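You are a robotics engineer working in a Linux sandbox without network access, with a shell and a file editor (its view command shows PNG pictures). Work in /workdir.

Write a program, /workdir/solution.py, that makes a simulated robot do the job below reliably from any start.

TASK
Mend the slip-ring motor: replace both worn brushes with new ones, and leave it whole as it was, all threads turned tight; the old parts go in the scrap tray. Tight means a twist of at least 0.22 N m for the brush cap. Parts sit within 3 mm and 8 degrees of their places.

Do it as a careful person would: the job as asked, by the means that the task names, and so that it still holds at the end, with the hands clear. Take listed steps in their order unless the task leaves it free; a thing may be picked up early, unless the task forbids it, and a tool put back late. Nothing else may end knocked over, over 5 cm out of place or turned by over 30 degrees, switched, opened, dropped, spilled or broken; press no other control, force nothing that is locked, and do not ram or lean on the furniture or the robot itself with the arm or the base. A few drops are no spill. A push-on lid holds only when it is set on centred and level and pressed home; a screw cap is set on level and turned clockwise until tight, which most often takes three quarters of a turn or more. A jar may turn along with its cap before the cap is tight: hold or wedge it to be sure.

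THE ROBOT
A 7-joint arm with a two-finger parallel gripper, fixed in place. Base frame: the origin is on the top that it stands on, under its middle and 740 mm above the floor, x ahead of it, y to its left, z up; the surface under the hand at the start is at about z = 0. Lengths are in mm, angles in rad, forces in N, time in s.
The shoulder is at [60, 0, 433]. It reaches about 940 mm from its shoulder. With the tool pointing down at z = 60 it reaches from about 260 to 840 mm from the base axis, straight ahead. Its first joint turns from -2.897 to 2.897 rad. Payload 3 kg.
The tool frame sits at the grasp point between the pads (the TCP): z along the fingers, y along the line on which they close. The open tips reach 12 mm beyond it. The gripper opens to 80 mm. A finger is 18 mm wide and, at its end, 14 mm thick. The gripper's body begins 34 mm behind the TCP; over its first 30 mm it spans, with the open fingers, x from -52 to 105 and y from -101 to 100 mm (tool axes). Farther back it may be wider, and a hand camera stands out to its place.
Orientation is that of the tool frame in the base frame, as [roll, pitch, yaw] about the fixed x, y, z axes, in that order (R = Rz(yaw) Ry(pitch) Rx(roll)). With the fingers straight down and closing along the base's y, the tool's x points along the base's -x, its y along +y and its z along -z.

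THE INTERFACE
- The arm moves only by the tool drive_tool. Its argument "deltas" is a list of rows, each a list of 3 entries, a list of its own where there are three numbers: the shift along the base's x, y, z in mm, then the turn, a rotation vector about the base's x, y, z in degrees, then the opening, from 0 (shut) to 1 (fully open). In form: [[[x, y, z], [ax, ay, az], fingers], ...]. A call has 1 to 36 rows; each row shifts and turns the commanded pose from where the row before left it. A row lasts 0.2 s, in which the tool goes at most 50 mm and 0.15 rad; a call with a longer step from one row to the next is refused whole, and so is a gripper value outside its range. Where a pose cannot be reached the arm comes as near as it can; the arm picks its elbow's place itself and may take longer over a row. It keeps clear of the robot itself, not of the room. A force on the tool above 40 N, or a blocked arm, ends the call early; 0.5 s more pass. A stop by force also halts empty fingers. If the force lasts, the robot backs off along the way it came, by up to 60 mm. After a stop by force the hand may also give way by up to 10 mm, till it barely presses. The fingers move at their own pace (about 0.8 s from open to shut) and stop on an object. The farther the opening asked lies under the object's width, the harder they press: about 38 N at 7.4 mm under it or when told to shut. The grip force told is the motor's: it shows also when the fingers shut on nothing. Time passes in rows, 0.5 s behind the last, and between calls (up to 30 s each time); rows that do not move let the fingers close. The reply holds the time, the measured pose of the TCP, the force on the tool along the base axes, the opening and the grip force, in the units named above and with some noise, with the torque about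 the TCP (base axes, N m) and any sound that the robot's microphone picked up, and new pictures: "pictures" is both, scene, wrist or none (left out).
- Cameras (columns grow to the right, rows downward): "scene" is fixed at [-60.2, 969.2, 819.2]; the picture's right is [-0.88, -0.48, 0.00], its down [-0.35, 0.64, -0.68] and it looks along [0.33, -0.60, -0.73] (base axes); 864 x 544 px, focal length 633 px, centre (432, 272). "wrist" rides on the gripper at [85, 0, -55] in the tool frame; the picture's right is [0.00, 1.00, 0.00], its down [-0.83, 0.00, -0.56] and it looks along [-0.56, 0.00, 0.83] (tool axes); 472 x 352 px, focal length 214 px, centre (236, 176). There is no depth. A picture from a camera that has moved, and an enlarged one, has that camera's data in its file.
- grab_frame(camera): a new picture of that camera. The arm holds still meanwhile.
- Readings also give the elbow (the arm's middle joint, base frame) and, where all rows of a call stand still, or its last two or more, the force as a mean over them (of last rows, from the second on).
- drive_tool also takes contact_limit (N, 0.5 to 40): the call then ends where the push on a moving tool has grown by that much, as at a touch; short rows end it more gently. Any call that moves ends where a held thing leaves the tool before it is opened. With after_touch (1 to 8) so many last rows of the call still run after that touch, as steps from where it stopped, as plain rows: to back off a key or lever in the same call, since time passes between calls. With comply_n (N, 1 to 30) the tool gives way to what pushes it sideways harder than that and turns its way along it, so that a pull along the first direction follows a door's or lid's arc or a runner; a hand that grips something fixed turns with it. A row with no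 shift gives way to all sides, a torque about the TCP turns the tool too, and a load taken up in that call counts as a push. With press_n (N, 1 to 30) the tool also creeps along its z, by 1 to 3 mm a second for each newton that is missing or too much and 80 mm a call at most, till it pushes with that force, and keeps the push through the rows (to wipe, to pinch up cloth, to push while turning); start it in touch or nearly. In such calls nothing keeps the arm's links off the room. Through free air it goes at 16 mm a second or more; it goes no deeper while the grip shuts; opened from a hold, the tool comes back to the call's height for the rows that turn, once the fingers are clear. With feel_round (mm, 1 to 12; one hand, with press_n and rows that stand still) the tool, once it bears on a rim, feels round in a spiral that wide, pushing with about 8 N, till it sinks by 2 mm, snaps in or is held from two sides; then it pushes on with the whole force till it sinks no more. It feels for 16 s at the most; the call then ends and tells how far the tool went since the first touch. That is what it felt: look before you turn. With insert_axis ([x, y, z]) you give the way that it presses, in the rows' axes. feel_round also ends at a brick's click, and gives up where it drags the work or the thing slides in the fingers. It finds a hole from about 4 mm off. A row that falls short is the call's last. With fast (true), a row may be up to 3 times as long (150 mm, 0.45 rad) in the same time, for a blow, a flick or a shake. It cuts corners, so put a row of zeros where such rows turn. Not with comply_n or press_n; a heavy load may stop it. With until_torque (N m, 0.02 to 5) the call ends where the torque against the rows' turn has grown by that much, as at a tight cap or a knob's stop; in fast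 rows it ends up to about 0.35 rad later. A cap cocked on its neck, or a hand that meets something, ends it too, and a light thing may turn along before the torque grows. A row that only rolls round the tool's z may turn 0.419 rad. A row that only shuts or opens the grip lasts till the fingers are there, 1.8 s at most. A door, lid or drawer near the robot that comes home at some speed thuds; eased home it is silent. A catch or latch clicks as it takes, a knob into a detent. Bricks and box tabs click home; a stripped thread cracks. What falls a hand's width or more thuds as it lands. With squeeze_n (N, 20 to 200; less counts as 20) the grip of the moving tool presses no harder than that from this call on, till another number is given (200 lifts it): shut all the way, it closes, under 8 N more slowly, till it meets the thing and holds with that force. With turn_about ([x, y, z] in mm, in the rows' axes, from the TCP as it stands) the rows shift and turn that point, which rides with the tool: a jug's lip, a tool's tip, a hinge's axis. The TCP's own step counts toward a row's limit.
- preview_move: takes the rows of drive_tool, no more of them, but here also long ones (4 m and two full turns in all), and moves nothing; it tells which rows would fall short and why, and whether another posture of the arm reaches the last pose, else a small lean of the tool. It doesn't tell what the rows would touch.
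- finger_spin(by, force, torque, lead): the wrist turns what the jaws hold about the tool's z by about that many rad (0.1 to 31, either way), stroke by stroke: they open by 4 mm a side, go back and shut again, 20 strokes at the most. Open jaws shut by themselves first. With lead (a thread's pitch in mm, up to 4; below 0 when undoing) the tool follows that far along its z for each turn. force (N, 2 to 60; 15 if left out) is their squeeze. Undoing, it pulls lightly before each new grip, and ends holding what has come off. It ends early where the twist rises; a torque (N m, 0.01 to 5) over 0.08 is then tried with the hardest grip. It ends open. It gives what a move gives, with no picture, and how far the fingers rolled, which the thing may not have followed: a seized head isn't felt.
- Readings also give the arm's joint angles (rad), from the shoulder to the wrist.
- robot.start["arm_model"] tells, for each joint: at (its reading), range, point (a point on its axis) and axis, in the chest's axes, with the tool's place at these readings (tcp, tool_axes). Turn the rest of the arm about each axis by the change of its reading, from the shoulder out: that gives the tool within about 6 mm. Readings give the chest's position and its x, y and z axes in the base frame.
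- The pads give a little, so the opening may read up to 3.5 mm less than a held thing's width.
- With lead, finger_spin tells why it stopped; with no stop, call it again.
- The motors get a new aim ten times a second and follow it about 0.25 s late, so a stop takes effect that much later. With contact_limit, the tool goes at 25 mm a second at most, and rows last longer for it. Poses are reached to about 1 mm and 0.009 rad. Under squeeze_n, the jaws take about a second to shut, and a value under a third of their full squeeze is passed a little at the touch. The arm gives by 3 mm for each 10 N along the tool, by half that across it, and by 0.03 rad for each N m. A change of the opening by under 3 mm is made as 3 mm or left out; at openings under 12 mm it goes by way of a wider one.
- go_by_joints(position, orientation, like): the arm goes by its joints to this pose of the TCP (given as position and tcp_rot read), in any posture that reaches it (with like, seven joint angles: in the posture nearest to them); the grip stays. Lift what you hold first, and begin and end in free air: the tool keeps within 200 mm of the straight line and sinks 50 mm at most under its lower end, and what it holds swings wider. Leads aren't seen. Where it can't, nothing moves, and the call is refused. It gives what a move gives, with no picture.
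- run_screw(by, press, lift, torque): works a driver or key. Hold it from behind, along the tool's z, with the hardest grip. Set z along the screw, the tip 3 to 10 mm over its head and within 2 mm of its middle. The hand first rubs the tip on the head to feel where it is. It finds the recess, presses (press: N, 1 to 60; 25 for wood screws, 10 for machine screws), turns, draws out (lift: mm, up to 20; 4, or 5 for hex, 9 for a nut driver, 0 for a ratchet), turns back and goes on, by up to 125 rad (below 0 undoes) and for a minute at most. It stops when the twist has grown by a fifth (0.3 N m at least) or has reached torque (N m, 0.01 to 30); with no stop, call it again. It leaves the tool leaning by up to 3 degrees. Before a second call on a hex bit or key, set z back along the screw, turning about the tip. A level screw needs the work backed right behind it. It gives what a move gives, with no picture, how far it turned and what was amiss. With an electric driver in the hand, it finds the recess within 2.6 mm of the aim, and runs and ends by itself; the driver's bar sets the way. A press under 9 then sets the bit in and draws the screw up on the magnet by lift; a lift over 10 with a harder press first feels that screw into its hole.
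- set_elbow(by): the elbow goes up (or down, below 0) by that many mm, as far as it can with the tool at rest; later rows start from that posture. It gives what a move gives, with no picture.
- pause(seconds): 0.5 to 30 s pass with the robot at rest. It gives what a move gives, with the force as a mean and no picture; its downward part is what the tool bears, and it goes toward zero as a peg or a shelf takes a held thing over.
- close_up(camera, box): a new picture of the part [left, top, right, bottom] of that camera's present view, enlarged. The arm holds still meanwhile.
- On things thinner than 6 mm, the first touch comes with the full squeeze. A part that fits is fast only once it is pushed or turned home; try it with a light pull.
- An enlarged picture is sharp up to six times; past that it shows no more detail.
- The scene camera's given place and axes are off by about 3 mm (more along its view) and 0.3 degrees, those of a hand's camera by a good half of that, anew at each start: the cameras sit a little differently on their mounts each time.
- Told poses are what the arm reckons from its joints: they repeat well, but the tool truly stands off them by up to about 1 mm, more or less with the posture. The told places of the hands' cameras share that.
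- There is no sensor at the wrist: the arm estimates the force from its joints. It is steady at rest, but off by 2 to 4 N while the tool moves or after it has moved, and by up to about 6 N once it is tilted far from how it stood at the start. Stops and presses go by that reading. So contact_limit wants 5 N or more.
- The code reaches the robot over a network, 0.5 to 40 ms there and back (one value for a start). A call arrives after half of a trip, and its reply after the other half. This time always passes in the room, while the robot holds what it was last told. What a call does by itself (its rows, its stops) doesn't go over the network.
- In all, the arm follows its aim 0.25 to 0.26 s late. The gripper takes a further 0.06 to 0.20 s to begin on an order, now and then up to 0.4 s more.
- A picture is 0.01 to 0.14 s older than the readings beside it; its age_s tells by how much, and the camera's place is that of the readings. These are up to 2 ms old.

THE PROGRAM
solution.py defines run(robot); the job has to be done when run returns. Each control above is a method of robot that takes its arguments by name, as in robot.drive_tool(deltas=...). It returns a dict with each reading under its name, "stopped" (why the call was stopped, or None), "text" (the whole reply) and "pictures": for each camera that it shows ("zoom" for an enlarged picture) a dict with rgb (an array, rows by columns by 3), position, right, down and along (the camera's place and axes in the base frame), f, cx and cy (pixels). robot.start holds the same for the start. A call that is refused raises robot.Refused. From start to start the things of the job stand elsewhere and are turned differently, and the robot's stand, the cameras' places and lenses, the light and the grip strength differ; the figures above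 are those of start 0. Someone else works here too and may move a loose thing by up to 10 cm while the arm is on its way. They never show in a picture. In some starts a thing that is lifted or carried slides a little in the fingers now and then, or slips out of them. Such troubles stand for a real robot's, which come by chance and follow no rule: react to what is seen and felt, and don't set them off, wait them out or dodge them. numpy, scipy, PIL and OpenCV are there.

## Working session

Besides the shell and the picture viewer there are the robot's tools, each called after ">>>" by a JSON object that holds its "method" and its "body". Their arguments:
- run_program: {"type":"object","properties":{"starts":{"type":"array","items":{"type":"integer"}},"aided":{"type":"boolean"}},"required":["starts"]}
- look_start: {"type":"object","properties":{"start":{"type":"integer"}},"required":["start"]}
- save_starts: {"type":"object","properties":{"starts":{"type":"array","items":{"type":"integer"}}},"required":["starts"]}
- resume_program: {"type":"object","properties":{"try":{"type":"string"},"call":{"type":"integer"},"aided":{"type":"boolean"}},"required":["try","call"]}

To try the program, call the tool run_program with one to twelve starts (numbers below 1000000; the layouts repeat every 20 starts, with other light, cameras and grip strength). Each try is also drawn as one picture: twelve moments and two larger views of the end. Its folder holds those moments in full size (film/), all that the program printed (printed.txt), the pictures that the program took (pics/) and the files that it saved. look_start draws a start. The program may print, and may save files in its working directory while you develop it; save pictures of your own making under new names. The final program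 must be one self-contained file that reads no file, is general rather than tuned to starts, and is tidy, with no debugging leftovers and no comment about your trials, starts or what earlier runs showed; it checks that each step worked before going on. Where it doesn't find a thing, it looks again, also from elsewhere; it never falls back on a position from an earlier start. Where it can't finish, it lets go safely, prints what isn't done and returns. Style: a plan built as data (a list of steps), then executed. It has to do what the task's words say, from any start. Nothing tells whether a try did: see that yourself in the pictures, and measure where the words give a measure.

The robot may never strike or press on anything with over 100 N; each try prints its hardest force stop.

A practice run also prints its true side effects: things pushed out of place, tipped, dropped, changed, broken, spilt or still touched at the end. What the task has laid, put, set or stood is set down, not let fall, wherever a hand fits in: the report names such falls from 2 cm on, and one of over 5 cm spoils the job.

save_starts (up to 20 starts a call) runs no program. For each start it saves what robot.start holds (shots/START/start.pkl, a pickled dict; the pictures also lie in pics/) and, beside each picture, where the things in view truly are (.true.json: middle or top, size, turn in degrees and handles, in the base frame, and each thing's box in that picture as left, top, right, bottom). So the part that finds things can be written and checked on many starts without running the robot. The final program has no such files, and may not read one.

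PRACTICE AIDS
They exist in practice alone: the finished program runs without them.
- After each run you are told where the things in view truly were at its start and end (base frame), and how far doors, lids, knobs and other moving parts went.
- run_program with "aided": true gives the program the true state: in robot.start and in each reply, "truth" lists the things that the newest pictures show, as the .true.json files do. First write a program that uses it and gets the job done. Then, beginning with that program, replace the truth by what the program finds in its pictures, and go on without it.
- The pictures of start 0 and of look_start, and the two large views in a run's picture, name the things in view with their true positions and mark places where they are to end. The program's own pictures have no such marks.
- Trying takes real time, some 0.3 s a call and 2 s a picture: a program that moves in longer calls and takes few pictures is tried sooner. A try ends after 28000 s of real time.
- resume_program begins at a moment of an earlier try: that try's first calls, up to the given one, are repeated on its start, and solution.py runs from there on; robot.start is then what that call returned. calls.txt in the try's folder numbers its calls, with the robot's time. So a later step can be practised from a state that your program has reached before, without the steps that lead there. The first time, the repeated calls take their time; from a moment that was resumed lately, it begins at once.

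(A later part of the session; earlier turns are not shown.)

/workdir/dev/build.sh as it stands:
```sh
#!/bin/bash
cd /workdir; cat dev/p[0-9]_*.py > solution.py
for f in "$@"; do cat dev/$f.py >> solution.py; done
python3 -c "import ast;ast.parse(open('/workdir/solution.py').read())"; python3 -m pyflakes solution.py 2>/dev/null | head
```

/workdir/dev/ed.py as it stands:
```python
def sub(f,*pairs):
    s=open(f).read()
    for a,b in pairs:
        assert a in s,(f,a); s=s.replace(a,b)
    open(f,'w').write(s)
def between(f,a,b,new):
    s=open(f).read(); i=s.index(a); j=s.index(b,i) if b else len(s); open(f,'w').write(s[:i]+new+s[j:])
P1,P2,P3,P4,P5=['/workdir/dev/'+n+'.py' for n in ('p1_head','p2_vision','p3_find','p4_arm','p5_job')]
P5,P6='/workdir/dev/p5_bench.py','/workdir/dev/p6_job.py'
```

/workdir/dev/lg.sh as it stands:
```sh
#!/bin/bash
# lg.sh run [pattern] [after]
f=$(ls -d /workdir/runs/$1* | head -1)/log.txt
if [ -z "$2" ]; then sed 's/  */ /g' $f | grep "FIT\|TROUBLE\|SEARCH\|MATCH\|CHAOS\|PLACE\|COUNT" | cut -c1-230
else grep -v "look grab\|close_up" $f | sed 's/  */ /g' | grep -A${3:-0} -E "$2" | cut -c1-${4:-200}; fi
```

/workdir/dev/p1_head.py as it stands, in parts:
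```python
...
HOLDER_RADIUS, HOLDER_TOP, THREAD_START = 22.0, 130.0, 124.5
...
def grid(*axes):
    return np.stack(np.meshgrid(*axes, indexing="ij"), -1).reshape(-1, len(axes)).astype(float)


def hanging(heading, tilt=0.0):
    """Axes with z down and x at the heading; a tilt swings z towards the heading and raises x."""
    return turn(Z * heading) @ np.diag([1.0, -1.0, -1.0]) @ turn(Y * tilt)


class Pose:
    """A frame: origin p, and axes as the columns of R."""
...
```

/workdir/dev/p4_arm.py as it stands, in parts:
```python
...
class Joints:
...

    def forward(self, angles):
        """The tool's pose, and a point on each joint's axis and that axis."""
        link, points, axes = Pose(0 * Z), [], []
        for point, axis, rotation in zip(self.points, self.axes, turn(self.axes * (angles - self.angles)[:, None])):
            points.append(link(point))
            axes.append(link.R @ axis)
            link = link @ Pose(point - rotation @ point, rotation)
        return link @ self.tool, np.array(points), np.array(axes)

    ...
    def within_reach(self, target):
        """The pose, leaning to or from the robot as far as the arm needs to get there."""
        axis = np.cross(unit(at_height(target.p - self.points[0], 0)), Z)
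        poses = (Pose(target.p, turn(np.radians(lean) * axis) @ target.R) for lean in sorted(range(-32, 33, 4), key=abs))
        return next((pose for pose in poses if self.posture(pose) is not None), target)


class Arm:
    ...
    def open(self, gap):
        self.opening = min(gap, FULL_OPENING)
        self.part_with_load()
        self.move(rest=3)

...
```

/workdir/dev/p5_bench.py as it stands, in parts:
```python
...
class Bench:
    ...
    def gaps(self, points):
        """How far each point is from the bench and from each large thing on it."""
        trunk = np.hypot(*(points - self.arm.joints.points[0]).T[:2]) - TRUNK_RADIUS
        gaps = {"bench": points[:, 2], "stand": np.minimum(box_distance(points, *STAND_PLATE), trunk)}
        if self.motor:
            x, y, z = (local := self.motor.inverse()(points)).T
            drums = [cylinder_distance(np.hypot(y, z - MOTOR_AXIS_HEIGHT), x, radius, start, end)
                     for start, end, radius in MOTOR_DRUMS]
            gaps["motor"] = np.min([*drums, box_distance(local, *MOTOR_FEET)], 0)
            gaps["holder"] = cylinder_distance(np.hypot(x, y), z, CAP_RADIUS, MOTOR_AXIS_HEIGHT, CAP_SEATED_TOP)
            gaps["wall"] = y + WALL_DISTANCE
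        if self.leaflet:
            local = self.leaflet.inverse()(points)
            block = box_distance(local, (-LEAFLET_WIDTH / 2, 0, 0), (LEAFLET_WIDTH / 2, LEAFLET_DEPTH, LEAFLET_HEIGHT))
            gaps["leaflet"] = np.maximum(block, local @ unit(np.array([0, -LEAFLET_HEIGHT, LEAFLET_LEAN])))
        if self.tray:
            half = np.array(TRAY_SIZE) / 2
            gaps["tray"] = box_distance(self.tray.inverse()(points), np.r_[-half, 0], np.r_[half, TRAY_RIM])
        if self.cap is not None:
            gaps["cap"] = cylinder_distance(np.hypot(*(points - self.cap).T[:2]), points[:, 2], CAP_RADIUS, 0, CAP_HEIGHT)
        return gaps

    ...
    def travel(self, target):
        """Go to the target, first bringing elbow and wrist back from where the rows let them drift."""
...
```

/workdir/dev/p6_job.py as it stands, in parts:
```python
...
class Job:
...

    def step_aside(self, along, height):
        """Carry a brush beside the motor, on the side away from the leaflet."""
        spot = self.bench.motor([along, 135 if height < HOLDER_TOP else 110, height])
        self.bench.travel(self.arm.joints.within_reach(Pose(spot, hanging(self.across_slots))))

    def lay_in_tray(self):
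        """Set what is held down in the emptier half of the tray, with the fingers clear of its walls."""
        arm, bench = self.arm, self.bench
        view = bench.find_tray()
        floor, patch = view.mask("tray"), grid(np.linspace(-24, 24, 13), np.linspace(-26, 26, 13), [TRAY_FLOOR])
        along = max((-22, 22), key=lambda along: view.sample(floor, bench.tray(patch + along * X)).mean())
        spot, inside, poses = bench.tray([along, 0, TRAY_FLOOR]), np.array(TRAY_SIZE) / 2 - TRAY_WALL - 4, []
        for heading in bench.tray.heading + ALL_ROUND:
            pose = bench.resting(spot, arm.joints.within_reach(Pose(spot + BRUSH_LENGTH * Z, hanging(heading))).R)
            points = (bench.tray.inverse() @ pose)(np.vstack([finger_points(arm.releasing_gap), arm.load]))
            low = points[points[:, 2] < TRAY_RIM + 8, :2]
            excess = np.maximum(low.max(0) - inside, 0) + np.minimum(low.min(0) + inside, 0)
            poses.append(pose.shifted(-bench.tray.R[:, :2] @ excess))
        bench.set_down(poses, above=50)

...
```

```bash
cd /workdir; cat > /tmp/e.py <<'EOF'
exec(open('/workdir/dev/ed.py').read())
between(P6,"    def step_aside(self","    def lay_in_tray(",'''    def step_aside(self, along, height):
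        """Carry a brush beside the motor, on the side away from the leaflet and not close by the robot's foot."""
        spots = self.bench.motor(grid(along + np.arange(0, 140, 10), [135 if height < HOLDER_TOP else 110], [height]))
        spot = spots[np.argmax(self.arm.joints.radius(spots) > 310)]
        self.bench.travel(self.arm.joints.within_reach(Pose(spot, hanging(self.across_slots))))

''')
sub(P4,('''    def forward(self, angles):''','''    def radius(self, points):
        """How far points lie from the first joint's axis."""
        return np.hypot(*(points - self.points[0]).T[:2])

    def forward(self, angles):'''))
sub(P5,("np.hypot(*(points - self.arm.joints.points[0]).T[:2])","self.arm.joints.radius(points)"))
EOF
python3 /tmp/e.py; sed -i 's/salt=0/salt=1/' dev/chaos.py; dev/build.sh wrap chaos
```

```text
(no output)
```

>>> {"method": "run_program", "body": {"starts": [12,16,18,19,32,36,38,39,13,9,4,8], "aided": true}}

```text
start 12: the program ran to its end; ended at 549 s after 221 calls; force stops 0; side effects: none; picture: runs/035_start12/film.png
truly, at the start (base frame, mm): new brush middle [320.0, 132.0, 27.0], turned -90.0 degrees; new brush middle [320.0, 88.0, 27.0], turned -90.0 degrees; brush cap middle [310.0, 280.0, 135.0], turned -90.0 degrees; scrap tray top [280.0, 610.0, 6.0], turned -90.0 degrees; leaflet middle [515.0, 372.0, 133.0], turned -100.0 degrees
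truly, at the end (base frame, mm): new brush middle [174.0, 169.0, 5.0], turned -77.0 degrees; new brush middle [310.0, 290.0, 125.0], turned -90.0 degrees; brush cap middle [100.0, 361.0, 17.0], turned -30.0 degrees; worn brush middle [282.0, 588.0, 29.0], turned 61.0 degrees; worn brush middle [282.0, 631.0, 29.0], turned -89.0 degrees; scrap tray top [280.0, 610.0, 6.0], turned -90.0 degrees; leaflet middle [515.0, 372.0, 133.0], turned -100.0 degrees
Trouble with 'fit the first new brush': the part slipped out of the fingers
Trouble with 'fit the second new brush': the fingers missed the new brush
Trouble with 'fit the second new brush': the hand cannot get there
Trouble with 'fit the second new brush': the hand cannot get there
Trouble with 'fit the second new brush': the hand cannot get there
Trouble with 'fit the second new brush': the hand cannot get there
Trouble with 'fit the second new brush': the hand cannot get there
Trouble with 'fit the second new brush': the hand cannot get there
Trouble with 'fit the second new brush': the hand cannot get there
Not done: fit the second new brush; screw the cap on; see both worn brushes in the tray
CHAOS #77 new brush fit_brush/step_aside/travel [175. 289. 145.]
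318s #129 fit_brush/fetch_new_brush/right_brush/grip_fallen_brush/pick/travel: the arm does not reach its aim
329s #135 fit_brush/fetch_new_brush/right_brush/grip_fallen_brush/pick/grip: the fingers missed the new brush
356s #146 fit_brush/fetch_new_brush/right_brush/grip_fallen_brush/pick/easiest: the hand cannot get there
385s #157 fit_brush/fetch_new_brush/right_brush/grip_fallen_brush/pick/easiest: the hand cannot get there
417s #171 fit_brush/fetch_new_brush/right_brush/grip_fallen_brush/pick/easiest: the hand cannot get there
447s #182 fit_brush/fetch_new_brush/right_brush/grip_fallen_brush/pick/easiest: the hand cannot get there
478s #193 fit_brush/fetch_new_brush/right_brush/grip_fallen_brush/pick/easiest: the hand cannot get there
508s #204 fit_brush/fetch_new_brush/right_brush/grip_fallen_brush/pick/easiest: the hand cannot get there
542s #218 fit_brush/fetch_new_brush/right_brush/grip_fallen_brush/pick/easiest: the hand cannot get there

start 16: the program ran to its end; ended at 437 s after 182 calls; force stops 7, the hardest at 74 N; side effects: none; picture: runs/035_start16/film.png
truly, at the start (base frame, mm): new brush middle [182.0, -270.0, 27.0], turned 180.0 degrees; new brush middle [138.0, -270.0, 27.0], turned 180.0 degrees; brush cap middle [330.0, -260.0, 135.0], turned 180.0 degrees; scrap tray top [660.0, -230.0, 6.0], turned 180.0 degrees; leaflet middle [228.0, -453.0, 133.0], turned 176.0 degrees
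truly, at the end (base frame, mm): new brush middle [182.0, -270.0, 27.0], turned -180.0 degrees; new brush middle [152.0, -259.0, 19.0], turned 89.0 degrees; brush cap middle [421.0, -51.0, 17.0], turned -151.0 degrees; worn brush middle [638.0, -231.0, 29.0], turned -31.0 degrees; worn brush middle [681.0, -232.0, 29.0], turned -180.0 degrees; scrap tray top [660.0, -230.0, 6.0], turned 180.0 degrees; leaflet middle [228.0, -453.0, 133.0], turned 176.0 degrees
 are from after the stop); the commanded pose is now the measured one
Trouble with 'fit the first new brush': stopped in row 7: the force on the tool passed its limit at 57 N (the readings are from after the stop); the commanded pose is now the measured one
Trouble with 'fit the first new brush': stopped in row 7: the force on the tool passed its limit at 59 N (the readings are from after the stop); the commanded pose is now the measured one
Trouble with 'fit the first new brush': stopped in row 7: the force on the tool passed its limit at 74 N (the readings are from after the stop); the commanded pose is now the measured one
Trouble with 'fit the first new brush': stopped in row 7: the force on the tool passed its limit at 60 N (the readings are from after the stop); the commanded pose is now the measured one
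Trouble with 'fit the first new brush': stopped in row 7: the force on the tool passed its limit at 52 N (the readings are from after the stop); the commanded pose is now the measured one
Trouble with 'fit the first new brush': stopped in row 7: the force on the tool passed its limit at 42 N (the readings are from after the stop); the commanded pose is now the measured one
Not done: fit the first new brush; fit the second new brush; screw the cap on; see both worn brushes in the tray
CHAOS #47 worn brush scrap_brush/step_aside/travel [ 346. -178.  222.]
CHAOS #85 new brush fit_brush/step_aside/travel [ 165. -252.  145.]
253s #101 fit_brush/fetch_new_brush/right_brush/grip_fallen_brush/pick/travel: stopped in row 7: the force on the tool passed its limit at 40 N (the 
282s #114 fit_brush/fetch_new_brush/right_brush/grip_fallen_brush/pick/travel: stopped in row 7: the force on the tool passed its limit at 57 N (the 
312s #127 fit_brush/fetch_new_brush/right_brush/grip_fallen_brush/pick/travel: stopped in row 7: the force on the tool passed its limit at 59 N (the 
341s #140 fit_brush/fetch_new_brush/right_brush/grip_fallen_brush/pick/travel: stopped in row 7: the force on the tool passed its limit at 74 N (the 
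371s #153 fit_brush/fetch_new_brush/right_brush/grip_fallen_brush/pick/travel: stopped in row 7: the force on the tool passed its limit at 60 N (the 
401s #166 fit_brush/fetch_new_brush/right_brush/grip_fallen_brush/pick/travel: stopped in row 7: the force on the tool passed its limit at 52 N (the 
431s #179 fit_brush/fetch_new_brush/right_brush/grip_fallen_brush/pick/travel: stopped in row 7: the force on the tool passed its limit at 42 N (the

start 18: the program ran to its end; ended at 572 s after 253 calls; force stops 0; side effects: none; picture: runs/035_start18/film.png
truly, at the start (base frame, mm): new brush middle [82.0, -320.0, 27.0], turned 180.0 degrees; new brush middle [38.0, -320.0, 27.0], turned 180.0 degrees; brush cap middle [230.0, -310.0, 135.0], turned 180.0 degrees; scrap tray top [560.0, -280.0, 6.0], turned 180.0 degrees; leaflet middle [292.0, -543.0, 133.0], turned -179.0 degrees
truly, at the end (base frame, mm): brush cap middle [230.0, -310.0, 135.0], turned -166.0 degrees; worn brush middle [545.0, -279.0, 11.0], turned -19.0 degrees; worn brush middle [580.0, -281.0, 29.0], turned 179.0 degrees; scrap tray top [560.0, -280.0, 6.0], turned -180.0 degrees; scrap tray middle [560.0, -280.0, 20.0], turned -180.0 degrees; leaflet middle [292.0, -543.0, 133.0], turned -179.0 degrees
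Trouble with 'take the cap off': the part slipped out of the fingers
Trouble with 'scrap the first worn brush': the part slipped out of the fingers
Trouble with 'scrap the second worn brush': the part slipped out of the fingers
Trouble with 'screw the cap on': the part slipped out of the fingers
Done.
CHAOS #67 worn brush scrap_brush/lay_in_tray/set_down/travel [ 581. -280.   99.]

start 19: the program ran to its end; ended at 766 s after 324 calls; force stops 0; side effects: none; picture: runs/035_start19/film.png
truly, at the start (base frame, mm): new brush middle [182.0, -270.0, 27.0], turned 180.0 degrees; new brush middle [138.0, -270.0, 27.0], turned 180.0 degrees; brush cap middle [330.0, -260.0, 135.0], turned 180.0 degrees; scrap tray top [660.0, -230.0, 6.0], turned 180.0 degrees; leaflet middle [443.0, -498.0, 133.0], turned -162.0 degrees
truly, at the end (base frame, mm): brush cap middle [330.0, -260.0, 135.0], turned -9.0 degrees; worn brush middle [642.0, -232.0, 11.0], turned -8.0 degrees; worn brush middle [693.0, -229.0, 11.0], turned -3.0 degrees; scrap tray top [664.0, -230.0, 6.0], turned 180.0 degrees; scrap tray middle [664.0, -230.0, 20.0], turned 180.0 degrees; leaflet middle [443.0, -498.0, 133.0], turned -162.0 degrees
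Trouble with 'scrap the second worn brush': the part slipped out of the fingers
Trouble with 'fit the second new brush': the part slipped out of the fingers
Trouble with 'fit the second new brush': the part slipped out of the fingers
Trouble with 'fit the second new brush': the part slipped out of the fingers
Done.
CHAOS #131 new brush sh/fetch_new_brush/right_brush/put/set_down/travel [ 217. -168.  108.]
CHAOS #186 new brush sh/fetch_new_brush/right_brush/put/set_down/travel [ 106. -445.  208.]

start 32: the program ran to its end; ended at 575 s after 254 calls; force stops 0; side effects: none; picture: runs/035_start32/film.png
truly, at the start (base frame, mm): new brush middle [320.0, 132.0, 27.0], turned -90.0 degrees; new brush middle [320.0, 88.0, 27.0], turned -90.0 degrees; brush cap middle [310.0, 280.0, 135.0], turned -90.0 degrees; scrap tray top [280.0, 610.0, 6.0], turned -90.0 degrees; leaflet middle [515.0, 372.0, 133.0], turned -100.0 degrees
truly, at the end (base frame, mm): brush cap middle [310.0, 280.0, 135.0], turned -58.0 degrees; worn brush middle [280.0, 631.0, 29.0], turned -90.0 degrees; worn brush middle [276.0, 589.0, 11.0], turned -12.0 degrees; scrap tray top [280.0, 610.0, 6.0], turned -90.0 degrees; scrap tray middle [280.0, 610.0, 20.0], turned -90.0 degrees; leaflet middle [515.0, 372.0, 133.0], turned -100.0 degrees
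Trouble with 'take the cap off': the part slipped out of the fingers
Trouble with 'scrap the first worn brush': the part slipped out of the fingers
Trouble with 'see both worn brushes in the tray': the fingers missed the worn brush
Done.
CHAOS #15 cap park_cap/unscrew_cap [310. 279. 165.]
CHAOS #51 worn brush scrap_brush/step_aside/travel [174. 291. 196.]
495s #214 gather_scrap/grip_fallen_brush/pick/grip: the fingers missed the worn brush

start 36: the program ran to its end; ended at 532 s after 222 calls; force stops 0; side effects: brush worn1 was dropped, not set down; picture: runs/035_start36/film.png
truly, at the start (base frame, mm): new brush middle [182.0, -270.0, 27.0], turned -180.0 degrees; new brush middle [138.0, -270.0, 27.0], turned -180.0 degrees; brush cap middle [330.0, -260.0, 135.0], turned -180.0 degrees; scrap tray top [660.0, -230.0, 6.0], turned -180.0 degrees; leaflet middle [228.0, -453.0, 133.0], turned 176.0 degrees
truly, at the end (base frame, mm): brush cap middle [330.0, -260.0, 135.0], turned -6.0 degrees; worn brush middle [668.0, -230.0, 29.0], turned 178.0 degrees; worn brush middle [681.0, -230.0, 29.0], turned 180.0 degrees; scrap tray top [660.0, -230.0, 6.0], turned 180.0 degrees; scrap tray middle [660.0, -230.0, 20.0], turned 180.0 degrees
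Trouble with 'take the cap off': the part slipped out of the fingers
Trouble with 'scrap the second worn brush': the part slipped out of the fingers
Trouble with 'fit the second new brush': the part slipped out of the fingers
Done.
CHAOS #59 worn brush scrap_brush/lay_in_tray/set_down/travel [ 666. -230.  215.]
CHAOS #119 new brush fit_brush/step_aside/travel [ 229. -227.  144.]

start 38: the program ran to its end; ended at 658 s after 273 calls; force stops 0; side effects: none; picture: runs/035_start38/film.png
truly, at the start (base frame, mm): new brush middle [82.0, -320.0, 27.0], turned -180.0 degrees; new brush middle [38.0, -320.0, 27.0], turned -180.0 degrees; brush cap middle [230.0, -310.0, 135.0], turned -180.0 degrees; scrap tray top [560.0, -280.0, 6.0], turned -180.0 degrees; leaflet middle [292.0, -543.0, 133.0], turned -179.0 degrees; scrap tray middle [560.0, -280.0, 20.0], turned -180.0 degrees
truly, at the end (base frame, mm): brush cap middle [230.0, -310.0, 135.0], turned 135.0 degrees; worn brush middle [581.0, -282.0, 29.0], turned -179.0 degrees; worn brush middle [529.0, -289.0, 11.0], turned -125.0 degrees; scrap tray top [560.0, -280.0, 6.0], turned -180.0 degrees; scrap tray middle [560.0, -280.0, 20.0], turned -180.0 degrees; leaflet middle [292.0, -543.0, 133.0], turned -179.0 degrees
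Trouble with 'scrap the first worn brush': the part slipped out of the fingers
Trouble with 'fit the first new brush': the part slipped out of the fingers
Done.
CHAOS #37 worn brush scrap_brush/step_aside/travel [ 179. -176.  196.]
CHAOS #76 new brush fit_brush/see_held_brush/step_aside/travel [ 299. -202.  198.]

start 39: the program ran to its end; ended at 600 s after 282 calls; force stops 0; side effects: none; picture: runs/035_start39/film.png
truly, at the start (base frame, mm): new brush middle [182.0, -270.0, 27.0], turned 180.0 degrees; new brush middle [138.0, -270.0, 27.0], turned 180.0 degrees; brush cap middle [330.0, -260.0, 135.0], turned 180.0 degrees; scrap tray top [660.0, -230.0, 6.0], turned 180.0 degrees; scrap tray middle [660.0, -230.0, 20.0], turned 180.0 degrees
truly, at the end (base frame, mm): new brush middle [331.0, -214.0, 24.0], turned -179.0 degrees; new brush middle [340.0, -260.0, 125.0], turned 180.0 degrees; worn brush middle [640.0, -229.0, 29.0], turned -30.0 degrees; worn brush middle [681.0, -229.0, 29.0], turned -180.0 degrees; scrap tray top [660.0, -230.0, 6.0], turned 180.0 degrees; leaflet middle [443.0, -498.0, 133.0], turned -162.0 degrees; scrap tray middle [660.0, -230.0, 20.0], turned 180.0 degrees
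Trouble with 'fit the second new brush': the part slipped out of the fingers
Trouble with 'fit the second new brush': the new brush is not found
Trouble with 'fit the second new brush': the new brush is not found
Trouble with 'fit the second new brush': the new brush is not found
Trouble with 'fit the second new brush': the new brush is not found
Trouble with 'fit the second new brush': the new brush is not found
Trouble with 'fit the second new brush': the new brush is not found
Trouble with 'fit the second new brush': the new brush is not found
Not done: fit the second new brush; screw the cap on; see both worn brushes in the tray
CHAOS #112 new brush fit_brush/insert_brush/travel [ 319. -260.  213.]
319s #138 fit_brush/fetch_new_brush/find: the new brush is not found
364s #161 fit_brush/fetch_new_brush/find: the new brush is not found
411s #184 fit_brush/fetch_new_brush/find: the new brush is not found
460s #210 fit_brush/fetch_new_brush/find: the new brush is not found
505s #233 fit_brush/fetch_new_brush/find: the new brush is not found
550s #256 fit_brush/fetch_new_brush/find: the new brush is not found
595s #279 fit_brush/fetch_new_brush/find: the new brush is not found

start 13: the program ran to its end; ended at 770 s after 336 calls; force stops 1, the hardest at 40 N; side effects: none; picture: runs/035_start13/film.png
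truly, at the start (base frame, mm): new brush middle [699.0, -176.0, 27.0], turned -45.0 degrees; new brush middle [730.0, -207.0, 27.0], turned -45.0 degrees; brush cap middle [587.0, -78.0, 135.0], turned -45.0 degrees; scrap tray top [332.0, 134.0, 6.0], turned -45.0 degrees
truly, at the end (base frame, mm): brush cap middle [587.0, -78.0, 135.0], turned -108.0 degrees; worn brush middle [334.0, 128.0, 11.0], turned 148.0 degrees; worn brush middle [318.0, 149.0, 29.0], turned -15.0 degrees; scrap tray top [332.0, 134.0, 6.0], turned -45.0 degrees; scrap tray middle [332.0, 134.0, 20.0], turned -45.0 degrees
Trouble with 'scrap the second worn brush': the part slipped out of the fingers
Trouble with 'fit the first new brush': the part slipped out of the fingers
Trouble with 'fit the second new brush': the part slipped out of the fingers
Trouble with 'fit the second new brush': something is in the way of the new brush
Trouble with 'fit the second new brush': the part slipped out of the fingers
Done.
CHAOS #51 worn brush scrap_brush/step_aside/travel [357. -38. 145.]
CHAOS #72 new brush fit_brush/fetch_new_brush/draw_up/feel/shift [ 729. -206.   65.]
340s #142 fit_brush/fetch_new_brush/right_brush/grip_fallen_brush/pick/grip: stopped in row 1: the force on the tool passed its limit at 40 N (the 
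348s #146 fit_brush/fetch_new_brush/right_brush/put/set_down: something is in the way of the new brush
353s #149 let_go/put/set_down: something is in the way of the new brush

start 9: the program ran to its end; ended at 590 s after 246 calls; force stops 0; side effects: none; picture: runs/035_start9/film.png
truly, at the start (base frame, mm): new brush middle [426.0, -98.0, 27.0], turned -135.0 degrees; new brush middle [395.0, -129.0, 27.0], turned -135.0 degrees; brush cap middle [523.0, 14.0, 135.0], turned -135.0 degrees; scrap tray top [735.0, 269.0, 6.0], turned -135.0 degrees
truly, at the end (base frame, mm): brush cap middle [523.0, 14.0, 135.0], turned 123.0 degrees; worn brush middle [721.0, 253.0, 29.0], turned 15.0 degrees; worn brush middle [752.0, 284.0, 29.0], turned -164.0 degrees; scrap tray top [735.0, 269.0, 6.0], turned -135.0 degrees; scrap tray middle [735.0, 269.0, 20.0], turned -135.0 degrees
Trouble with 'take the cap off': the part slipped out of the fingers
Trouble with 'take the cap off': the cap is not seen clearly
Trouble with 'fit the first new brush': the part slipped out of the fingers
Done.
CHAOS #16 cap park_cap/put/set_down/travel [401. 170.  54.]
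286s #108 park_cap/find_cap/see_upright_cap/measure: the cap is not seen clearly
CHAOS #179 new brush fit_brush/insert_brush/feel/shift [530.  22. 154.]

start 4: the program ran to its end; ended at 612 s after 223 calls; force stops 1, the hardest at 40 N; side effects: none; picture: runs/035_start4/film.png
truly, at the start (base frame, mm): new brush middle [270.0, 282.0, 27.0], turned -90.0 degrees; new brush middle [270.0, 238.0, 27.0], turned -90.0 degrees; brush cap middle [260.0, 430.0, 135.0], turned -90.0 degrees; scrap tray top [230.0, 760.0, 6.0], turned -90.0 degrees; leaflet middle [453.0, 565.0, 133.0], turned -95.0 degrees
truly, at the end (base frame, mm): worn brush middle [227.0, 741.0, 29.0], turned 59.0 degrees; worn brush middle [233.0, 785.0, 29.0], turned -121.0 degrees; scrap tray top [230.0, 761.0, 6.0], turned -90.0 degrees; scrap tray middle [230.0, 761.0, 20.0], turned -90.0 degrees; leaflet middle [453.0, 565.0, 133.0], turned -95.0 degrees
Trouble with 'screw the cap on': the cap does not come tight
Trouble with 'take the cap off': the part slipped out of the fingers
Done.
352s #135 screw_cap_on: the cap does not come tight
CHAOS #154 cap park_cap/unscrew_cap [261. 430. 195.]

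start 8: the program ran to its end; ended at 329 s after 152 calls; force stops 0; side effects: brush cap on the floor; picture: runs/035_start8/film.png
truly, at the start (base frame, mm): new brush middle [320.0, 282.0, 27.0], turned -90.0 degrees; new brush middle [320.0, 238.0, 27.0], turned -90.0 degrees; brush cap middle [310.0, 430.0, 135.0], turned -90.0 degrees; scrap tray top [280.0, 760.0, 6.0], turned -90.0 degrees
truly, at the end (base frame, mm): new brush middle [320.0, 282.0, 27.0], turned -90.0 degrees; new brush middle [320.0, 238.0, 27.0], turned -90.0 degrees; brush cap middle [-3621.0, 2009.0, -713.0], turned -16.0 degrees; worn brush middle [310.0, 440.0, 125.0], turned -90.0 degrees; worn brush middle [310.0, 420.0, 125.0], turned -90.0 degrees; scrap tray top [280.0, 760.0, 6.0], turned -90.0 degrees; leaflet middle [538.0, 540.0, 133.0], turned -110.0 degrees; scrap tray middle [280.0, 760.0, 20.0], turned -90.0 degrees
Trouble with 'take the cap off': the part slipped out of the fingers
Trouble with 'take the cap off': the cap is not found
Trouble with 'take the cap off': the cap is not found
Trouble with 'take the cap off': the cap is not found
Trouble with 'take the cap off': the cap is not found
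Trouble with 'take the cap off': the cap is not found
Trouble with 'take the cap off': the cap is not found
Trouble with 'take the cap off': the cap is not found
Not done: take the cap off; scrap the first worn brush; scrap the second worn brush; fit the first new brush; fit the second new brush; screw the cap on; see both worn brushes in the tray
CHAOS #16 cap park_cap/put/set_down/travel [209. 405. 194.]
125s #35 park_cap/find_cap/find: the cap is not found
158s #54 park_cap/find_cap/find: the cap is not found
191s #73 park_cap/find_cap/find: the cap is not found
224s #92 park_cap/find_cap/find: the cap is not found
257s #111 park_cap/find_cap/find: the cap is not found
290s #130 park_cap/find_cap/find: the cap is not found
323s #149 park_cap/find_cap/find: the cap is not found
```

```bash
cd /workdir; dev/lg.sh 035_start4 "^#(12[6-9]|13[0-9]) " 0 300; echo; dev/lg.sh 035_start16 "^#(9[7-9]|10[01]) " 1 260;  echo; dev/lg.sh 035_start12 "^#(12[6-9]|13[0-5]) " 1 260
```

```text
#126 291.0 screw_cap_on/pick/open p[ 73.7 438.3 77.9] h-59.9 l[-0.31 0.19] n3 e[0.1 0.11 0.08] F[0.0, 0.4, -1.6] M-0.09 g77.7/0.1 q[-0.05 2.5 0.27 0.1 -0.76] 
#127 292.9 screw_cap_on/pick/travel p[101. 390.9 67. ] h-29.9 l[ 0.24 -0. ] n7 e[ 0.69 -0.04 0. ] F[0.3, -0.4, -0.9] M0.07 g77.7/0.2 q[ 0. 2.63 0. -0.04 -1.15] 
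#128 293.8 screw_cap_on/pick p[100.4 391.1 57. ] h-29.9 l[ 0.24 -0. ] n2 e[0.09 0.16 0. ] F[-0.1, -0.3, -0.7] M0.08 g77.7/0.0 q[ 0. 2.61 0. -0.06 -1.15] 
#129 296.8 screw_cap_on/pick/feel/shift p[100.5 391. 22.6] h-29.9 l[ 0.24 -0. ] n12 e[0.17 0.01 0.6 ] F[1.0, 0.0, 0.1] M0.23 g77.7/0.1 q[-0. 2.56 -0.01 -0.12 -1.15] 
#130 298.3 screw_cap_on/pick/grip p[100.1 391.4 22.6] h-29.9 l[-0.19 -0.15] n3 e[-0.23 0.41 0.6 ] F[0.7, 0.0, -1.3] M0.04 g53.6/41.2 q[-0.01 2.55 -0. -0.11 -1.15] 
#131 299.4 screw_cap_on/shift p[100.1 390.5 52.3] h-29.9 l[-0.22 -0.2 ] n3 e[-0.23 -0.49 0.3 ] F[0.6, 0.1, -2.7] M-0.23 g53.6/41.0 q[-0.01 2.6 -0.01 -0.06 -1.14] 
#132 302.9 screw_cap_on/travel p[260.9 430. 192.9] h-90.0 l[-0.11 -0.09] n15 e[ 0.3 -0.13 0.19] F[-0.8, 0.7, -2.6] M0.01 g53.6/41.0 q[-0.27 2.48 0.17 0.42 -0.56] 
#133 303.8 screw_cap_on p[260.4 430. 175.4] h-90.0 l[-0.23 -0.09] n2 e[-0.2 -0.13 -0.31] F[-0.1, -0.2, -0.2] M0.07 g53.6/40.7 q[-0.25 2.47 0.2 0.38 -0.58] 
#134 306.8 screw_cap_on/feel/shift p[260.3 430.7 146.6] h-89.9 l[-0.23 0.03] n12 e[-0.24 0.61 5.98] F[0.4, 0.4, -0.1] M0.2 g53.6/40.6 q[-0.2 2.45 0.24 0.32 -0.61] stopped in row 12: the force on the tool changed by as much as was asked; the commanded po
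#135 352.1 screw_cap_on/spin p[260.6 429.6 143.5] h-70.9 l[-0.76 0.8 ] F[-1.6, 0.2, -0.5] M0.0 g53.8/1.4 q[ 0.23 2.44 -0.26 0.33 -0.59] (12.217, 5) the force on the tool passed its limit at 40 N (the readings are from after the stop); the
--
#136 353.4 let_go/open p[260.6 429.6 143.4] h-70.9 l[-0.76 0.8 ] n3 e[ 0. 0. -0.1] F[0.5, 1.0, -1.9] M-0.01 g67.8/0.2 q[ 0.23 2.44 -0.26 0.33 -0.59] 
#137 355.4 let_go/feel/shift p[260.8 429.5 163.9] h-70.9 l[-0.76 0.8 ] n7 e[-0.08 -0.37 0.4 ] F[0.0, 0.9, -2.8] M-0.12 g67.8/0.0 q[ 0.26 2.46 -0.23 0.38 -0.61] 
#138 358.1 let_go/feel/shift p[260.5 429.4 192.9] h-71.0 l[-0.76 0.8 ] n11 e[-0.38 -0.47 -0.6 ] F[0.6, 0.5, -2.7] M-0.17 g67.8/0.1 q[ 0.3 2.47 -0.17 0.44 -0.65] 
#139 359.6 park_cap/find_cap/find/lookouts/hover/travel p[254.5 438.4 200. ] h-60.1 l[-0.16 -0.07] n5 e[-0.81 0.16 0. ] F[1.7, -0.3, -1.3] M-0.16 g67.8/0.1 q[ 0.34 2.46 -0.2 0.45 -0.79] 

#98 247.2 fit_brush/fetch_new_brush/find/look_from_two_sides/hover/travel p[ 139.9 -265.6 115.1] h30.1 l[3.85 0.97] n25 e[-0.17 -0.75 0.1 ] F[0.5, 2.3, -1.0] M0.09 g39.5/0.1 q[-0.04 2.97 -0.35 -0.02 1.58] 
 MATCH brass v[19, 20, 21] s0.99 centre[ 151.61 -259.72 18.46] axis[-0.82 -0.49 -0.31] | new brush [152.0, -259.0, 19.0] yaw 89.0 tilt 90 1.3s
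--
#100 251.1 fit_brush/fetch_new_brush/right_brush/grip_fallen_brush/pick/open p[ 139.9 -265.6 115.1] h30.1 l[3.85 0.97] n3 e[-0.12 -0.52 0.07] F[0.6, 2.4, -0.9] M0.1 g45.5/0.1 q[-0.04 2.97 -0.35 -0.02 1.58] 
#101 253.1 fit_brush/fetch_new_brush/right_brush/grip_fallen_brush/pick/travel p[ 168.6 -251.3 61.9] h42.4 l[0.36 0.17] n7 e[0.01 0.47 3.82] F[0.7, 0.8, 0.0] M-0.03 g45.5/0.1 q[-0.27 2.91 -0.45 -0.34 1.62] stopped in row 7: the force on the tool passed its lim
TROUBLE fit_brush/fetch_new_brush/right_brush/grip_fallen_brush/pick/travel ('stopped in row 7: the force on the tool passed its limit at 40 N (the readings are from after the stop); the commanded pose is now the measured one',)

#127 306.0 fit_brush/fetch_new_brush/right_brush/grip_fallen_brush/pick/open p[244.6 140.5 114.9] h119.9 l[-9.89 12.78] n3 e[-0.29 -1.06 -0.04] F[-0.1, -0.2, 0.7] M0.34 g68.2/0.0 q[ 0.24 2.99 -0.36 0.24 1.94] 
#128 314.1 fit_brush/fetch_new_brush/right_brush/grip_fallen_brush/pick/travel p[222.8 180.4 214.8] h-42.7 l[-18.62 6.49] n36 e[ 0.11 0.94 -0.2 ] F[-0.7, -2.1, -1.1] M0.22 g68.2/0.1 q[ 0.17 3. -0.1 0.73 -1.41] 
#129 318.1 fit_brush/fetch_new_brush/right_brush/grip_fallen_brush/pick/travel p[216.6 190.6 180.3] h6.6 l[-15.35 -1.25] n23 e[ -0.54 1.66 135.15] F[0.4, -1.0, 2.2] M0.38 g68.2/0.2 q[-0.44 3.04 -0.55 0.49 -1.87] 
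TROUBLE fit_brush/fetch_new_brush/right_brush/grip_fallen_brush/pick/travel ('the arm does not reach its aim',)
#130 319.3 fit_brush/fetch_new_brush/right_brush/grip_fallen_brush/pick/travel/swing_over p[216.7 189.7 215.1] h7.4 l[-21.68 3.7 ] n3 e[ 0.1 -0.9 0.1] F[-1.5, 0.6, -0.9] M0.25 g68.2/0.0 q[-0.43 2.96 -0.38 0.8 -2.01] 
#131 322.2 fit_brush/fetch_new_brush/right_brush/grip_fallen_brush/pick/travel/swing_over/take_posture p[217.4 188.4 157.8] h4.6 l[ 1.26 -15.13] F[1.8, 2.8, 0.3] M0.1 g68.2/0.1 q[ 0.04 2.96 -2.03 0.17 -0.52] 
#132 324.0 fit_brush/fetch_new_brush/right_brush/grip_fallen_brush/pick/travel p[217.2 189.5 48. ] h4.1 l[ 0.96 -14.64] n7 e[0.06 0.56 2.85] F[0.8, -0.2, 1.8] M0.05 g68.2/0.0 q[ 0.17 2.72 -2.47 0.41 0.01] 
#133 324.9 fit_brush/fetch_new_brush/right_brush/grip_fallen_brush/pick p[218.7 188.7 41.3] h4.2 l[ 0.86 -14.64] n2 e[-1.02 -0.44 5.81] F[1.7, 1.3, 1.7] M0.17 g68.2/0.0 q[ 0.17 2.71 -2.49 0.42 0.01] 
#134 327.0 fit_brush/fetch_new_brush/right_brush/grip_fallen_brush/pick/feel/shift p[224.3 190.1 20.7] h4.2 l[ 0.86 -14.64] n8 e[-0.61 0.66 4.04] F[0.9, -1.2, 1.0] M0.37 g68.2/0.0 q[ 0.17 2.65 -2.52 0.45 0.02] 
#135 328.8 fit_brush/fetch_new_brush/right_brush/grip_fallen_brush/pick/grip p[224.3 190. 20.6] h4.6 l[ 0.98 -14.69] n3 e[-0.61 0.56 3.94] F[1.3, -0.8, 2.5] M0.46 g0.0/19.2 q[ 0.17 2.65 -2.52 0.45 0.02] 
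TROUBLE fit_brush/fetch_new_brush/right_brush/grip_fallen_brush/pick/grip ('the fingers missed the new brush',)
```

```bash
cd /workdir; dev/lg.sh 035_start12 | grep -A40 CHAOS | grep "PLACE\|TROUBLE" | head -8; dev/lg.sh 035_start12 "^#(13[6-9]) " 0 260; echo; dev/lg.sh 035_start13 | grep -A40 "CHAOS new" | grep "PLACE\|TROUBLE" | head -12; dev/lg.sh 035_start13 "^#(13[89]|14[0-9]|15[0-2]) " 0 200; echo;  dev/lg.sh 035_start32 | grep "PLACE\|TROUBLE" | tail -4; dev/lg.sh 035_start32 "^#(21[0-4]) " 0 200; echo; dev/lg.sh 035_start9 | grep -A22 "CHAOS cap" | cut -c1-200
```

```text
TROUBLE fit_brush/step_aside/travel ('the part slipped out of the fingers',)
 PLACE new brush q0.71 centre[319.65 88.33 27.38] axis[-0.01 0.03 -1. ] | new brush [320.0, 88.0, 27.0] yaw -90.0 tilt 0
 PLACE new brush q0.81 centre[225.22 189.57 4.98] axis[-0.08 1. -0. ] | new brush [226.0, 190.0, 5.0] yaw -84.0 tilt 90
TROUBLE fit_brush/fetch_new_brush/right_brush/grip_fallen_brush/pick/travel ('the arm does not reach its aim',)
TROUBLE fit_brush/fetch_new_brush/right_brush/grip_fallen_brush/pick/grip ('the fingers missed the new brush',)
 PLACE new brush q0.80 centre[173.69 169.27 5.09] axis[-0.22 0.98 -0. ] | new brush [174.0, 169.0, 5.0] yaw -77.0 tilt 90
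TROUBLE fit_brush/fetch_new_brush/right_brush/grip_fallen_brush/pick/easiest ('the hand cannot get there',)
 PLACE new brush q0.82 centre[173.71 168.84 5.23] axis[-0.22 0.98 -0. ] | new brush [174.0, 169.0, 5.0] yaw -77.0 tilt 90
#136 330.1 let_go/open p[224.3 190. 20.5] h4.6 l[ 0.98 -14.69] n3 e[ 0. 0. -0.1] F[1.2, -0.8, 2.4] M0.43 g14.0/0.1 q[ 0.17 2.65 -2.52 0.45 0.02] 
#137 332.0 let_go/feel/shift p[219.5 189.6 40.4] h4.6 l[ 0.98 -14.69] n7 e[ 0.27 -0.06 0.46] F[1.1, -0.9, 0.3] M0.02 g14.0/0.1 q[ 0.18 2.7 -2.49 0.42 0. ] 
#138 334.8 let_go/feel/shift p[218.6 190.2 69.8] h4.6 l[ 0.98 -14.69] n11 e[-0.63 0.54 -0.14] F[1.0, -1.4, 0.0] M0.03 g14.0/0.1 q[ 0.16 2.76 -2.43 0.36 -0.05] 
#139 339.9 fit_brush/see_slots/hover/travel p[310. 339.8 185.2] h-90.4 l[-0.06 0.09] n23 e[-0.22 0.37 0.2 ] F[-0.8, -1.4, -0.4] M0.15 g14.0/0.1 q[ 0.2 2.65 -0.1 0.33 -0.55] 

TROUBLE fit_brush/fetch_new_brush/draw_up/feel/shift ('the part slipped out of the fingers',)
 PLACE new brush q0.62 centre[ 729.88 -206.73 27.42] axis[ 0. 0. -1.] | new brush [730.0, -207.0, 27.0] yaw -45.0 tilt 0
 PLACE new brush q0.73 centre[ 698.73 -175.12 27.19] axis[ 0. 0. -1.] | new brush [699.0, -176.0, 27.0] yaw -45.0 tilt 0
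TROUBLE fit_brush/step_aside/travel ('the part slipped out of the fingers',)
 PLACE new brush q0.52 centre[ 673.1 -186.12 19.33] axis[-0.63 -0.78 -0. ] | new brush [674.0, -185.0, 16.0] yaw -42.0 tilt 66
TROUBLE fit_brush/fetch_new_brush/right_brush/grip_fallen_brush/pick/grip ('stopped in row 1: the force on the tool passed its limit at 40 N (the readings are from after the stop); the commanded pose is now the measured one',)
TROUBLE fit_brush/fetch_new_brush/right_brush/put/set_down ('something is in the way of the new brush',)
TROUBLE let_go/put/set_down ('something is in the way of the new brush',)
 PLACE new brush q0.82 centre[ 387.59 -200.48 9.17] axis[-0.87 -0.49 -0. ] | new brush [388.0, -200.0, 8.0] yaw -60.0 tilt 90
TROUBLE fit_brush/fetch_new_brush/right_brush/draw_up/feel/shift ('the part slipped out of the fingers',)
 PLACE new brush q0.86 centre[ 399.08 -195.39 8.77] axis[-0.93 -0.37 -0. ] | new brush [399.0, -195.0, 8.0] yaw -68.0 tilt 90
 PLACE new brush q0.86 centre[ 380.48 -209.55 8.56] axis[-0.87 -0.5 -0. ] | new brush [381.0, -210.0, 8.0] yaw -60.0 tilt 90
#138 328.1 fit_brush/fetch_new_brush/right_brush/grip_fallen_brush/pick/open p[ 709.1 -178. 114.9] h-180.0 l[0.02 0.11] n3 e[-0.08 0.4 -0.04] F[1.0, -1.2, -0.3] M-0.05 g68.2/0.0 q[-0.47 1.64 0.57 0.72
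#139 334.3 fit_brush/fetch_new_brush/right_brush/grip_fallen_brush/pick/travel p[ 673.2 -184.6 58.8] h-39.2 l[-0.14 -0.03] n28 e[0.1 1.52 0.47] F[0.4, -1.0, -1.0] M0.01 g68.2/0.1 q[-0.09 1.75 0.14 0.4
#140 335.2 fit_brush/fetch_new_brush/right_brush/grip_fallen_brush/pick p[ 673.7 -185.5 48.2] h-39.2 l[-0.14 -0.03] n2 e[ 0.6 0.62 -0.13] F[1.5, -0.6, -1.3] M0.13 g68.2/0.0 q[-0.09 1.73 0.14 0.48 -2.8
#141 337.8 fit_brush/fetch_new_brush/right_brush/grip_fallen_brush/pick/feel/shift p[ 673.5 -184.9 26.4] h-39.1 l[-0.14 -0.03] n9 e[0.22 1.04 2.11] F[0.9, -0.3, -0.6] M0.02 g68.2/0.1 q[-0.08 1.7 0.14 
#142 339.8 fit_brush/fetch_new_brush/right_brush/grip_fallen_brush/pick/grip p[ 674.6 -189.7 42. ] h-39.3 l[-0.6 -0.32] n3 e[ 1.32 -3.76 15.6 ] F[0.5, -2.7, 5.4] M-0.07 g17.2/35.6 q[-0.09 1.72 0.13 0.
--
#143 340.9 fit_brush/fetch_new_brush/right_brush/grip_fallen_brush/pick/grip p[ 673.9 -189.3 42.1] h-39.3 l[-0.41 -0.18] n3 e[-0.7 0.4 0.1] F[0.8, -2.4, 3.6] M-0.08 g16.9/35.5 q[-0.08 1.72 0.13 0.47 -
#144 343.6 fit_brush/fetch_new_brush/right_brush/draw_up/feel/shift p[ 674.1 -188.3 72.1] h-39.3 l[-0.18 -0.08] n11 e[-0.5 1.4 -1.9] F[0.3, -1.1, -1.6] M-0.22 g16.8/36.2 q[-0.08 1.76 0.12 0.51 -2.83] 
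#145 346.8 fit_brush/fetch_new_brush/right_brush/put/set_down/travel p[ 381. -207.1 43. ] h-60.4 l[ 0.26 -0.22] n13 e[0.19 1.92 0.87] F[-0.5, -0.5, 5.0] M-0.11 g16.8/36.6 q[ 0.06 2.61 0.29 -0.1 -2.9 ]
#146 347.8 fit_brush/fetch_new_brush/right_brush/put/set_down/feel/shift p[ 380.8 -207.1 43. ] h-60.5 l[ 0.3 -0.07] n15 e[-0.07 1.35 42.61] F[-0.1, -2.0, -1.5] M-0.11 g16.8/36.3 q[ 0.06 2.61 0.28 -0.1
--
#147 350.7 let_go/feel/shift p[ 380. -206.8 77.3] h-60.4 l[ 0.3 -0.07] n12 e[-0.8 0.3 -0.7] F[1.3, -0.3, -1.4] M-0.23 g16.8/35.7 q[ 0.02 2.67 0.27 -0.03 -2.88] 
#148 352.2 let_go/put/set_down/travel p[ 380.5 -209.3 42.6] h-60.0 l[ 0.2 -0.12] n5 e[-0.3 -0.28 0.47] F[1.3, 0.7, 2.5] M0.0 g16.9/35.8 q[ 0.05 2.61 0.25 -0.1 -2.88] 
#149 353.2 let_go/put/set_down/feel/shift p[ 380.6 -209.4 42.6] h-60.0 l[ 0.25 -0.09] n15 e[-0.11 -0.3 42.33] F[0.8, -0.4, -1.0] M-0.02 g16.9/35.6 q[ 0.05 2.61 0.24 -0.1 -2.88] stopped in row 2: the f
--
#150 354.5 let_go/open p[ 380.4 -209.3 42.5] h-60.0 l[ 0.35 -0.03] n3 e[-0.31 -0.2 -0.1 ] F[1.0, -0.2, -0.9] M-0.01 g31.0/0.2 q[ 0.05 2.61 0.24 -0.1 -2.88] 
#151 356.5 let_go/feel/shift p[ 380.3 -209.1 63.3] h-60.0 l[ 0.35 -0.03] n7 e[-0.4 0.02 0.7 ] F[0.1, -0.1, -1.6] M-0.35 g31.0/0.0 q[ 0.03 2.64 0.24 -0.05 -2.87] 
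#152 359.0 let_go/feel/shift p[ 380.5 -209. 92.8] h-59.9 l[ 0.35 -0.03] n10 e[-0.2 0.12 0.2 ] F[0.1, -0.6, -1.2] M-0.22 g31.0/0.0 q[ 0. 2.69 0.23 0.01 -2.85] 

 PLACE worn brush q0.92 centre[208.35 254.29 6.24] axis[ 0.01 1. -0. ] | worn brush [209.0, 255.0, 5.0] yaw -90.0 tilt 90
 PLACE worn brush q0.85 centre[109.97 359.42 5.84] axis[ 0.01 1. -0. ] | worn brush [110.0, 360.0, 5.0] yaw -90.0 tilt 90
TROUBLE gather_scrap/grip_fallen_brush/pick/grip ('the fingers missed the worn brush',)
 PLACE worn brush q0.90 centre[ 67.79 320.36 5.93] axis[-0.05 1. -0. ] | worn brush [68.0, 321.0, 5.0] yaw -87.0 tilt 90
#210 488.0 gather_scrap/grip_fallen_brush/pick/open p[107.3 365.3 115.7] h-60.1 l[ 0.05 -0.08] n3 e[0.27 0.04 0.52] F[-3.2, -0.8, -1.5] M0.05 g31.1/0.1 q[ 0.08 2.74 -0.52 0.06 -0.26] 
#211 490.4 gather_scrap/grip_fallen_brush/pick/travel p[110.7 377.5 45. ] h-90.3 l[0. 0.09] n9 e[0.61 0.08 0.16] F[-1.9, -0.3, -1.6] M0.08 g31.1/0.0 q[-0.05 2.62 -0.31 -0.1 0.13] 
#212 491.3 gather_scrap/grip_fallen_brush/pick p[110.4 377.3 35.5] h-90.3 l[0. 0.09] n2 e[ 0.31 -0.12 0.66] F[-2.8, -0.4, -0.8] M0.07 g31.1/0.2 q[-0.06 2.6 -0.31 -0.12 0.13] 
#213 493.4 gather_scrap/grip_fallen_brush/pick/feel/shift p[109.9 377.6 13.5] h-90.3 l[0. 0.09] n8 e[-0.29 0.22 0.3 ] F[-2.8, -0.7, -0.1] M0.09 g31.1/0.0 q[-0.07 2.56 -0.3 -0.16 0.13] 
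#214 494.9 gather_scrap/grip_fallen_brush/pick/grip p[109.9 377.6 13.4] h-90.3 l[0. 0.09] n3 e[-0.29 0.22 0.2 ] F[-2.8, -0.5, -0.1] M0.09 g0.0/24.4 q[-0.07 2.56 -0.3 -0.16 0.13] 

CHAOS cap [401. 170.4 53.6]
TROUBLE park_cap/put/set_down/travel ('the part slipped out of the fingers',)
 MATCH black v[10, 11, 12] s1.00 centre[296.98 37.88 18.61] axis[ 0.04 -0. -1. ] | brush cap [297.0, 38.0, 17.0] yaw 15.0 tilt 180 1.4s
 PLACE cap q0.74 centre[296.49 38.41 16.74] axis[ 0. 0. -1.] | brush cap [297.0, 38.0, 17.0] yaw 15.0 tilt 180
 MATCH black v[13, 14, 15] s0.97 centre[389.07 149.05 31.32] axis[-0.04 0.19 0.98] | brush cap [390.0, 146.0, 17.0] yaw -115.0 tilt 180 1.4s
 PLACE cap q0.70 centre[389.55 145.92 16.96] axis[ 0. 0. -1.] | brush cap [390.0, 146.0, 17.0] yaw -115.0 tilt 180
 MATCH black v[16, 17, 18] s0.99 centre[408.78 122.13 20.07] axis[ 0.1 0.05 -0.99] | brush cap [408.0, 122.0, 17.0] yaw 167.0 tilt 180 1.3s
 PLACE cap q0.73 centre[407.41 122.31 16.49] axis[ 0. 0. -1.] | brush cap [408.0, 122.0, 17.0] yaw 167.0 tilt 180
 MATCH black v[19, 20, 21] s0.91 centre[415.18 157.15 27.65] axis[-0.33 0.41 -0.85] | brush cap [412.0, 161.0, 27.0] yaw -92.0 tilt 90 1.4s
 PLACE cap q0.80 centre[413.02 161.43 27.03] axis[-1. 0.02 -0. ] | brush cap [412.0, 161.0, 27.0] yaw -92.0 tilt 90
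 MATCH black v[22, 23, 24] s0.97 centre[404.95 193.23 32.95] axis[-0.09 0.12 -0.99] | brush cap [403.0, 193.0, 17.0] yaw -30.0 tilt 0 1.5s
 PLACE cap q0.82 centre[403.3 192.76 15.67] axis[ 0. 0. -1.] | brush cap [403.0, 193.0, 17.0] yaw -30.0 tilt 0
 FIT cap_shape v25 q0.07 p[401.37 189.1 31.51] h0.0 moved[-1.93 -3.66 -0.66] [0. 0. 0.] | brush cap [369.0, 133.0, 17.0] yaw -29.0 tilt 0 0.0s
TROUBLE park_cap/find_cap/see_upright_cap/measure ('the cap is not seen clearly',)
 MATCH black v[26, 27, 28] s0.97 centre[370.63 134.57 33. ] axis[0.11 0.11 0.99] | brush cap [369.0, 133.0, 17.0] yaw -29.0 tilt 0 1.4s
 PLACE cap q0.88 centre[368.88 132.86 15.63] axis[ 0. 0. -1.] | brush cap [369.0, 133.0, 17.0] yaw -29.0 tilt 0
 FIT cap_shape v29 q0.89 p[369.19 133.95 31.92] h0.0 moved[ 0.32 1.1 -0.21] [0. 0. 0.] | brush cap [369.0, 133.0, 17.0] yaw -29.0 tilt 0 0.0s
 FIT holder_shape v30 q0.55 p[522.89 14.18 130.45] h45.0 moved[-0.69 -0.2 0.45] [0. 0. 0.42] | worn brush [530.0, 21.0, 125.0] yaw -135.0 tilt 0 0.1s
 SEARCH tray v31 s1.00 p[736.12 268.2 ] h-134.1 | scrap tray [735.0, 269.0, 6.0] yaw -135.0 tilt None 0.1s
 FIT holder_shape v32 q0.74 p[522.99 14.06 130.62] h44.8 moved[ 0.1 -0.12 0.62] [ 0. 0. -0.2] | worn brush [530.0, 21.0, 125.0] yaw -135.0 tilt 0 0.1s
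 SEARCH tray v33 s1.00 p[736.15 268.8 ] h-135.3 | scrap tray [735.0, 269.0, 6.0] yaw -135.0 tilt None 0.1s
 FIT holder_shape v34 q0.90 p[522.86 14.15 130.69] h44.9 moved[-0.13 0.09 0.69] [0. 0. 0.09] | new brush [426.0, -98.0, 27.0] yaw -135.0 tilt 0 0.1s
 MATCH brass v[35, 36, 37] s0.87 centre[ 395.88 -129.28 25.84] axis[ 0.05 0. -1. ] | new brush [395.0, -129.0, 27.0] yaw -135.0 tilt 0 1.3s
```

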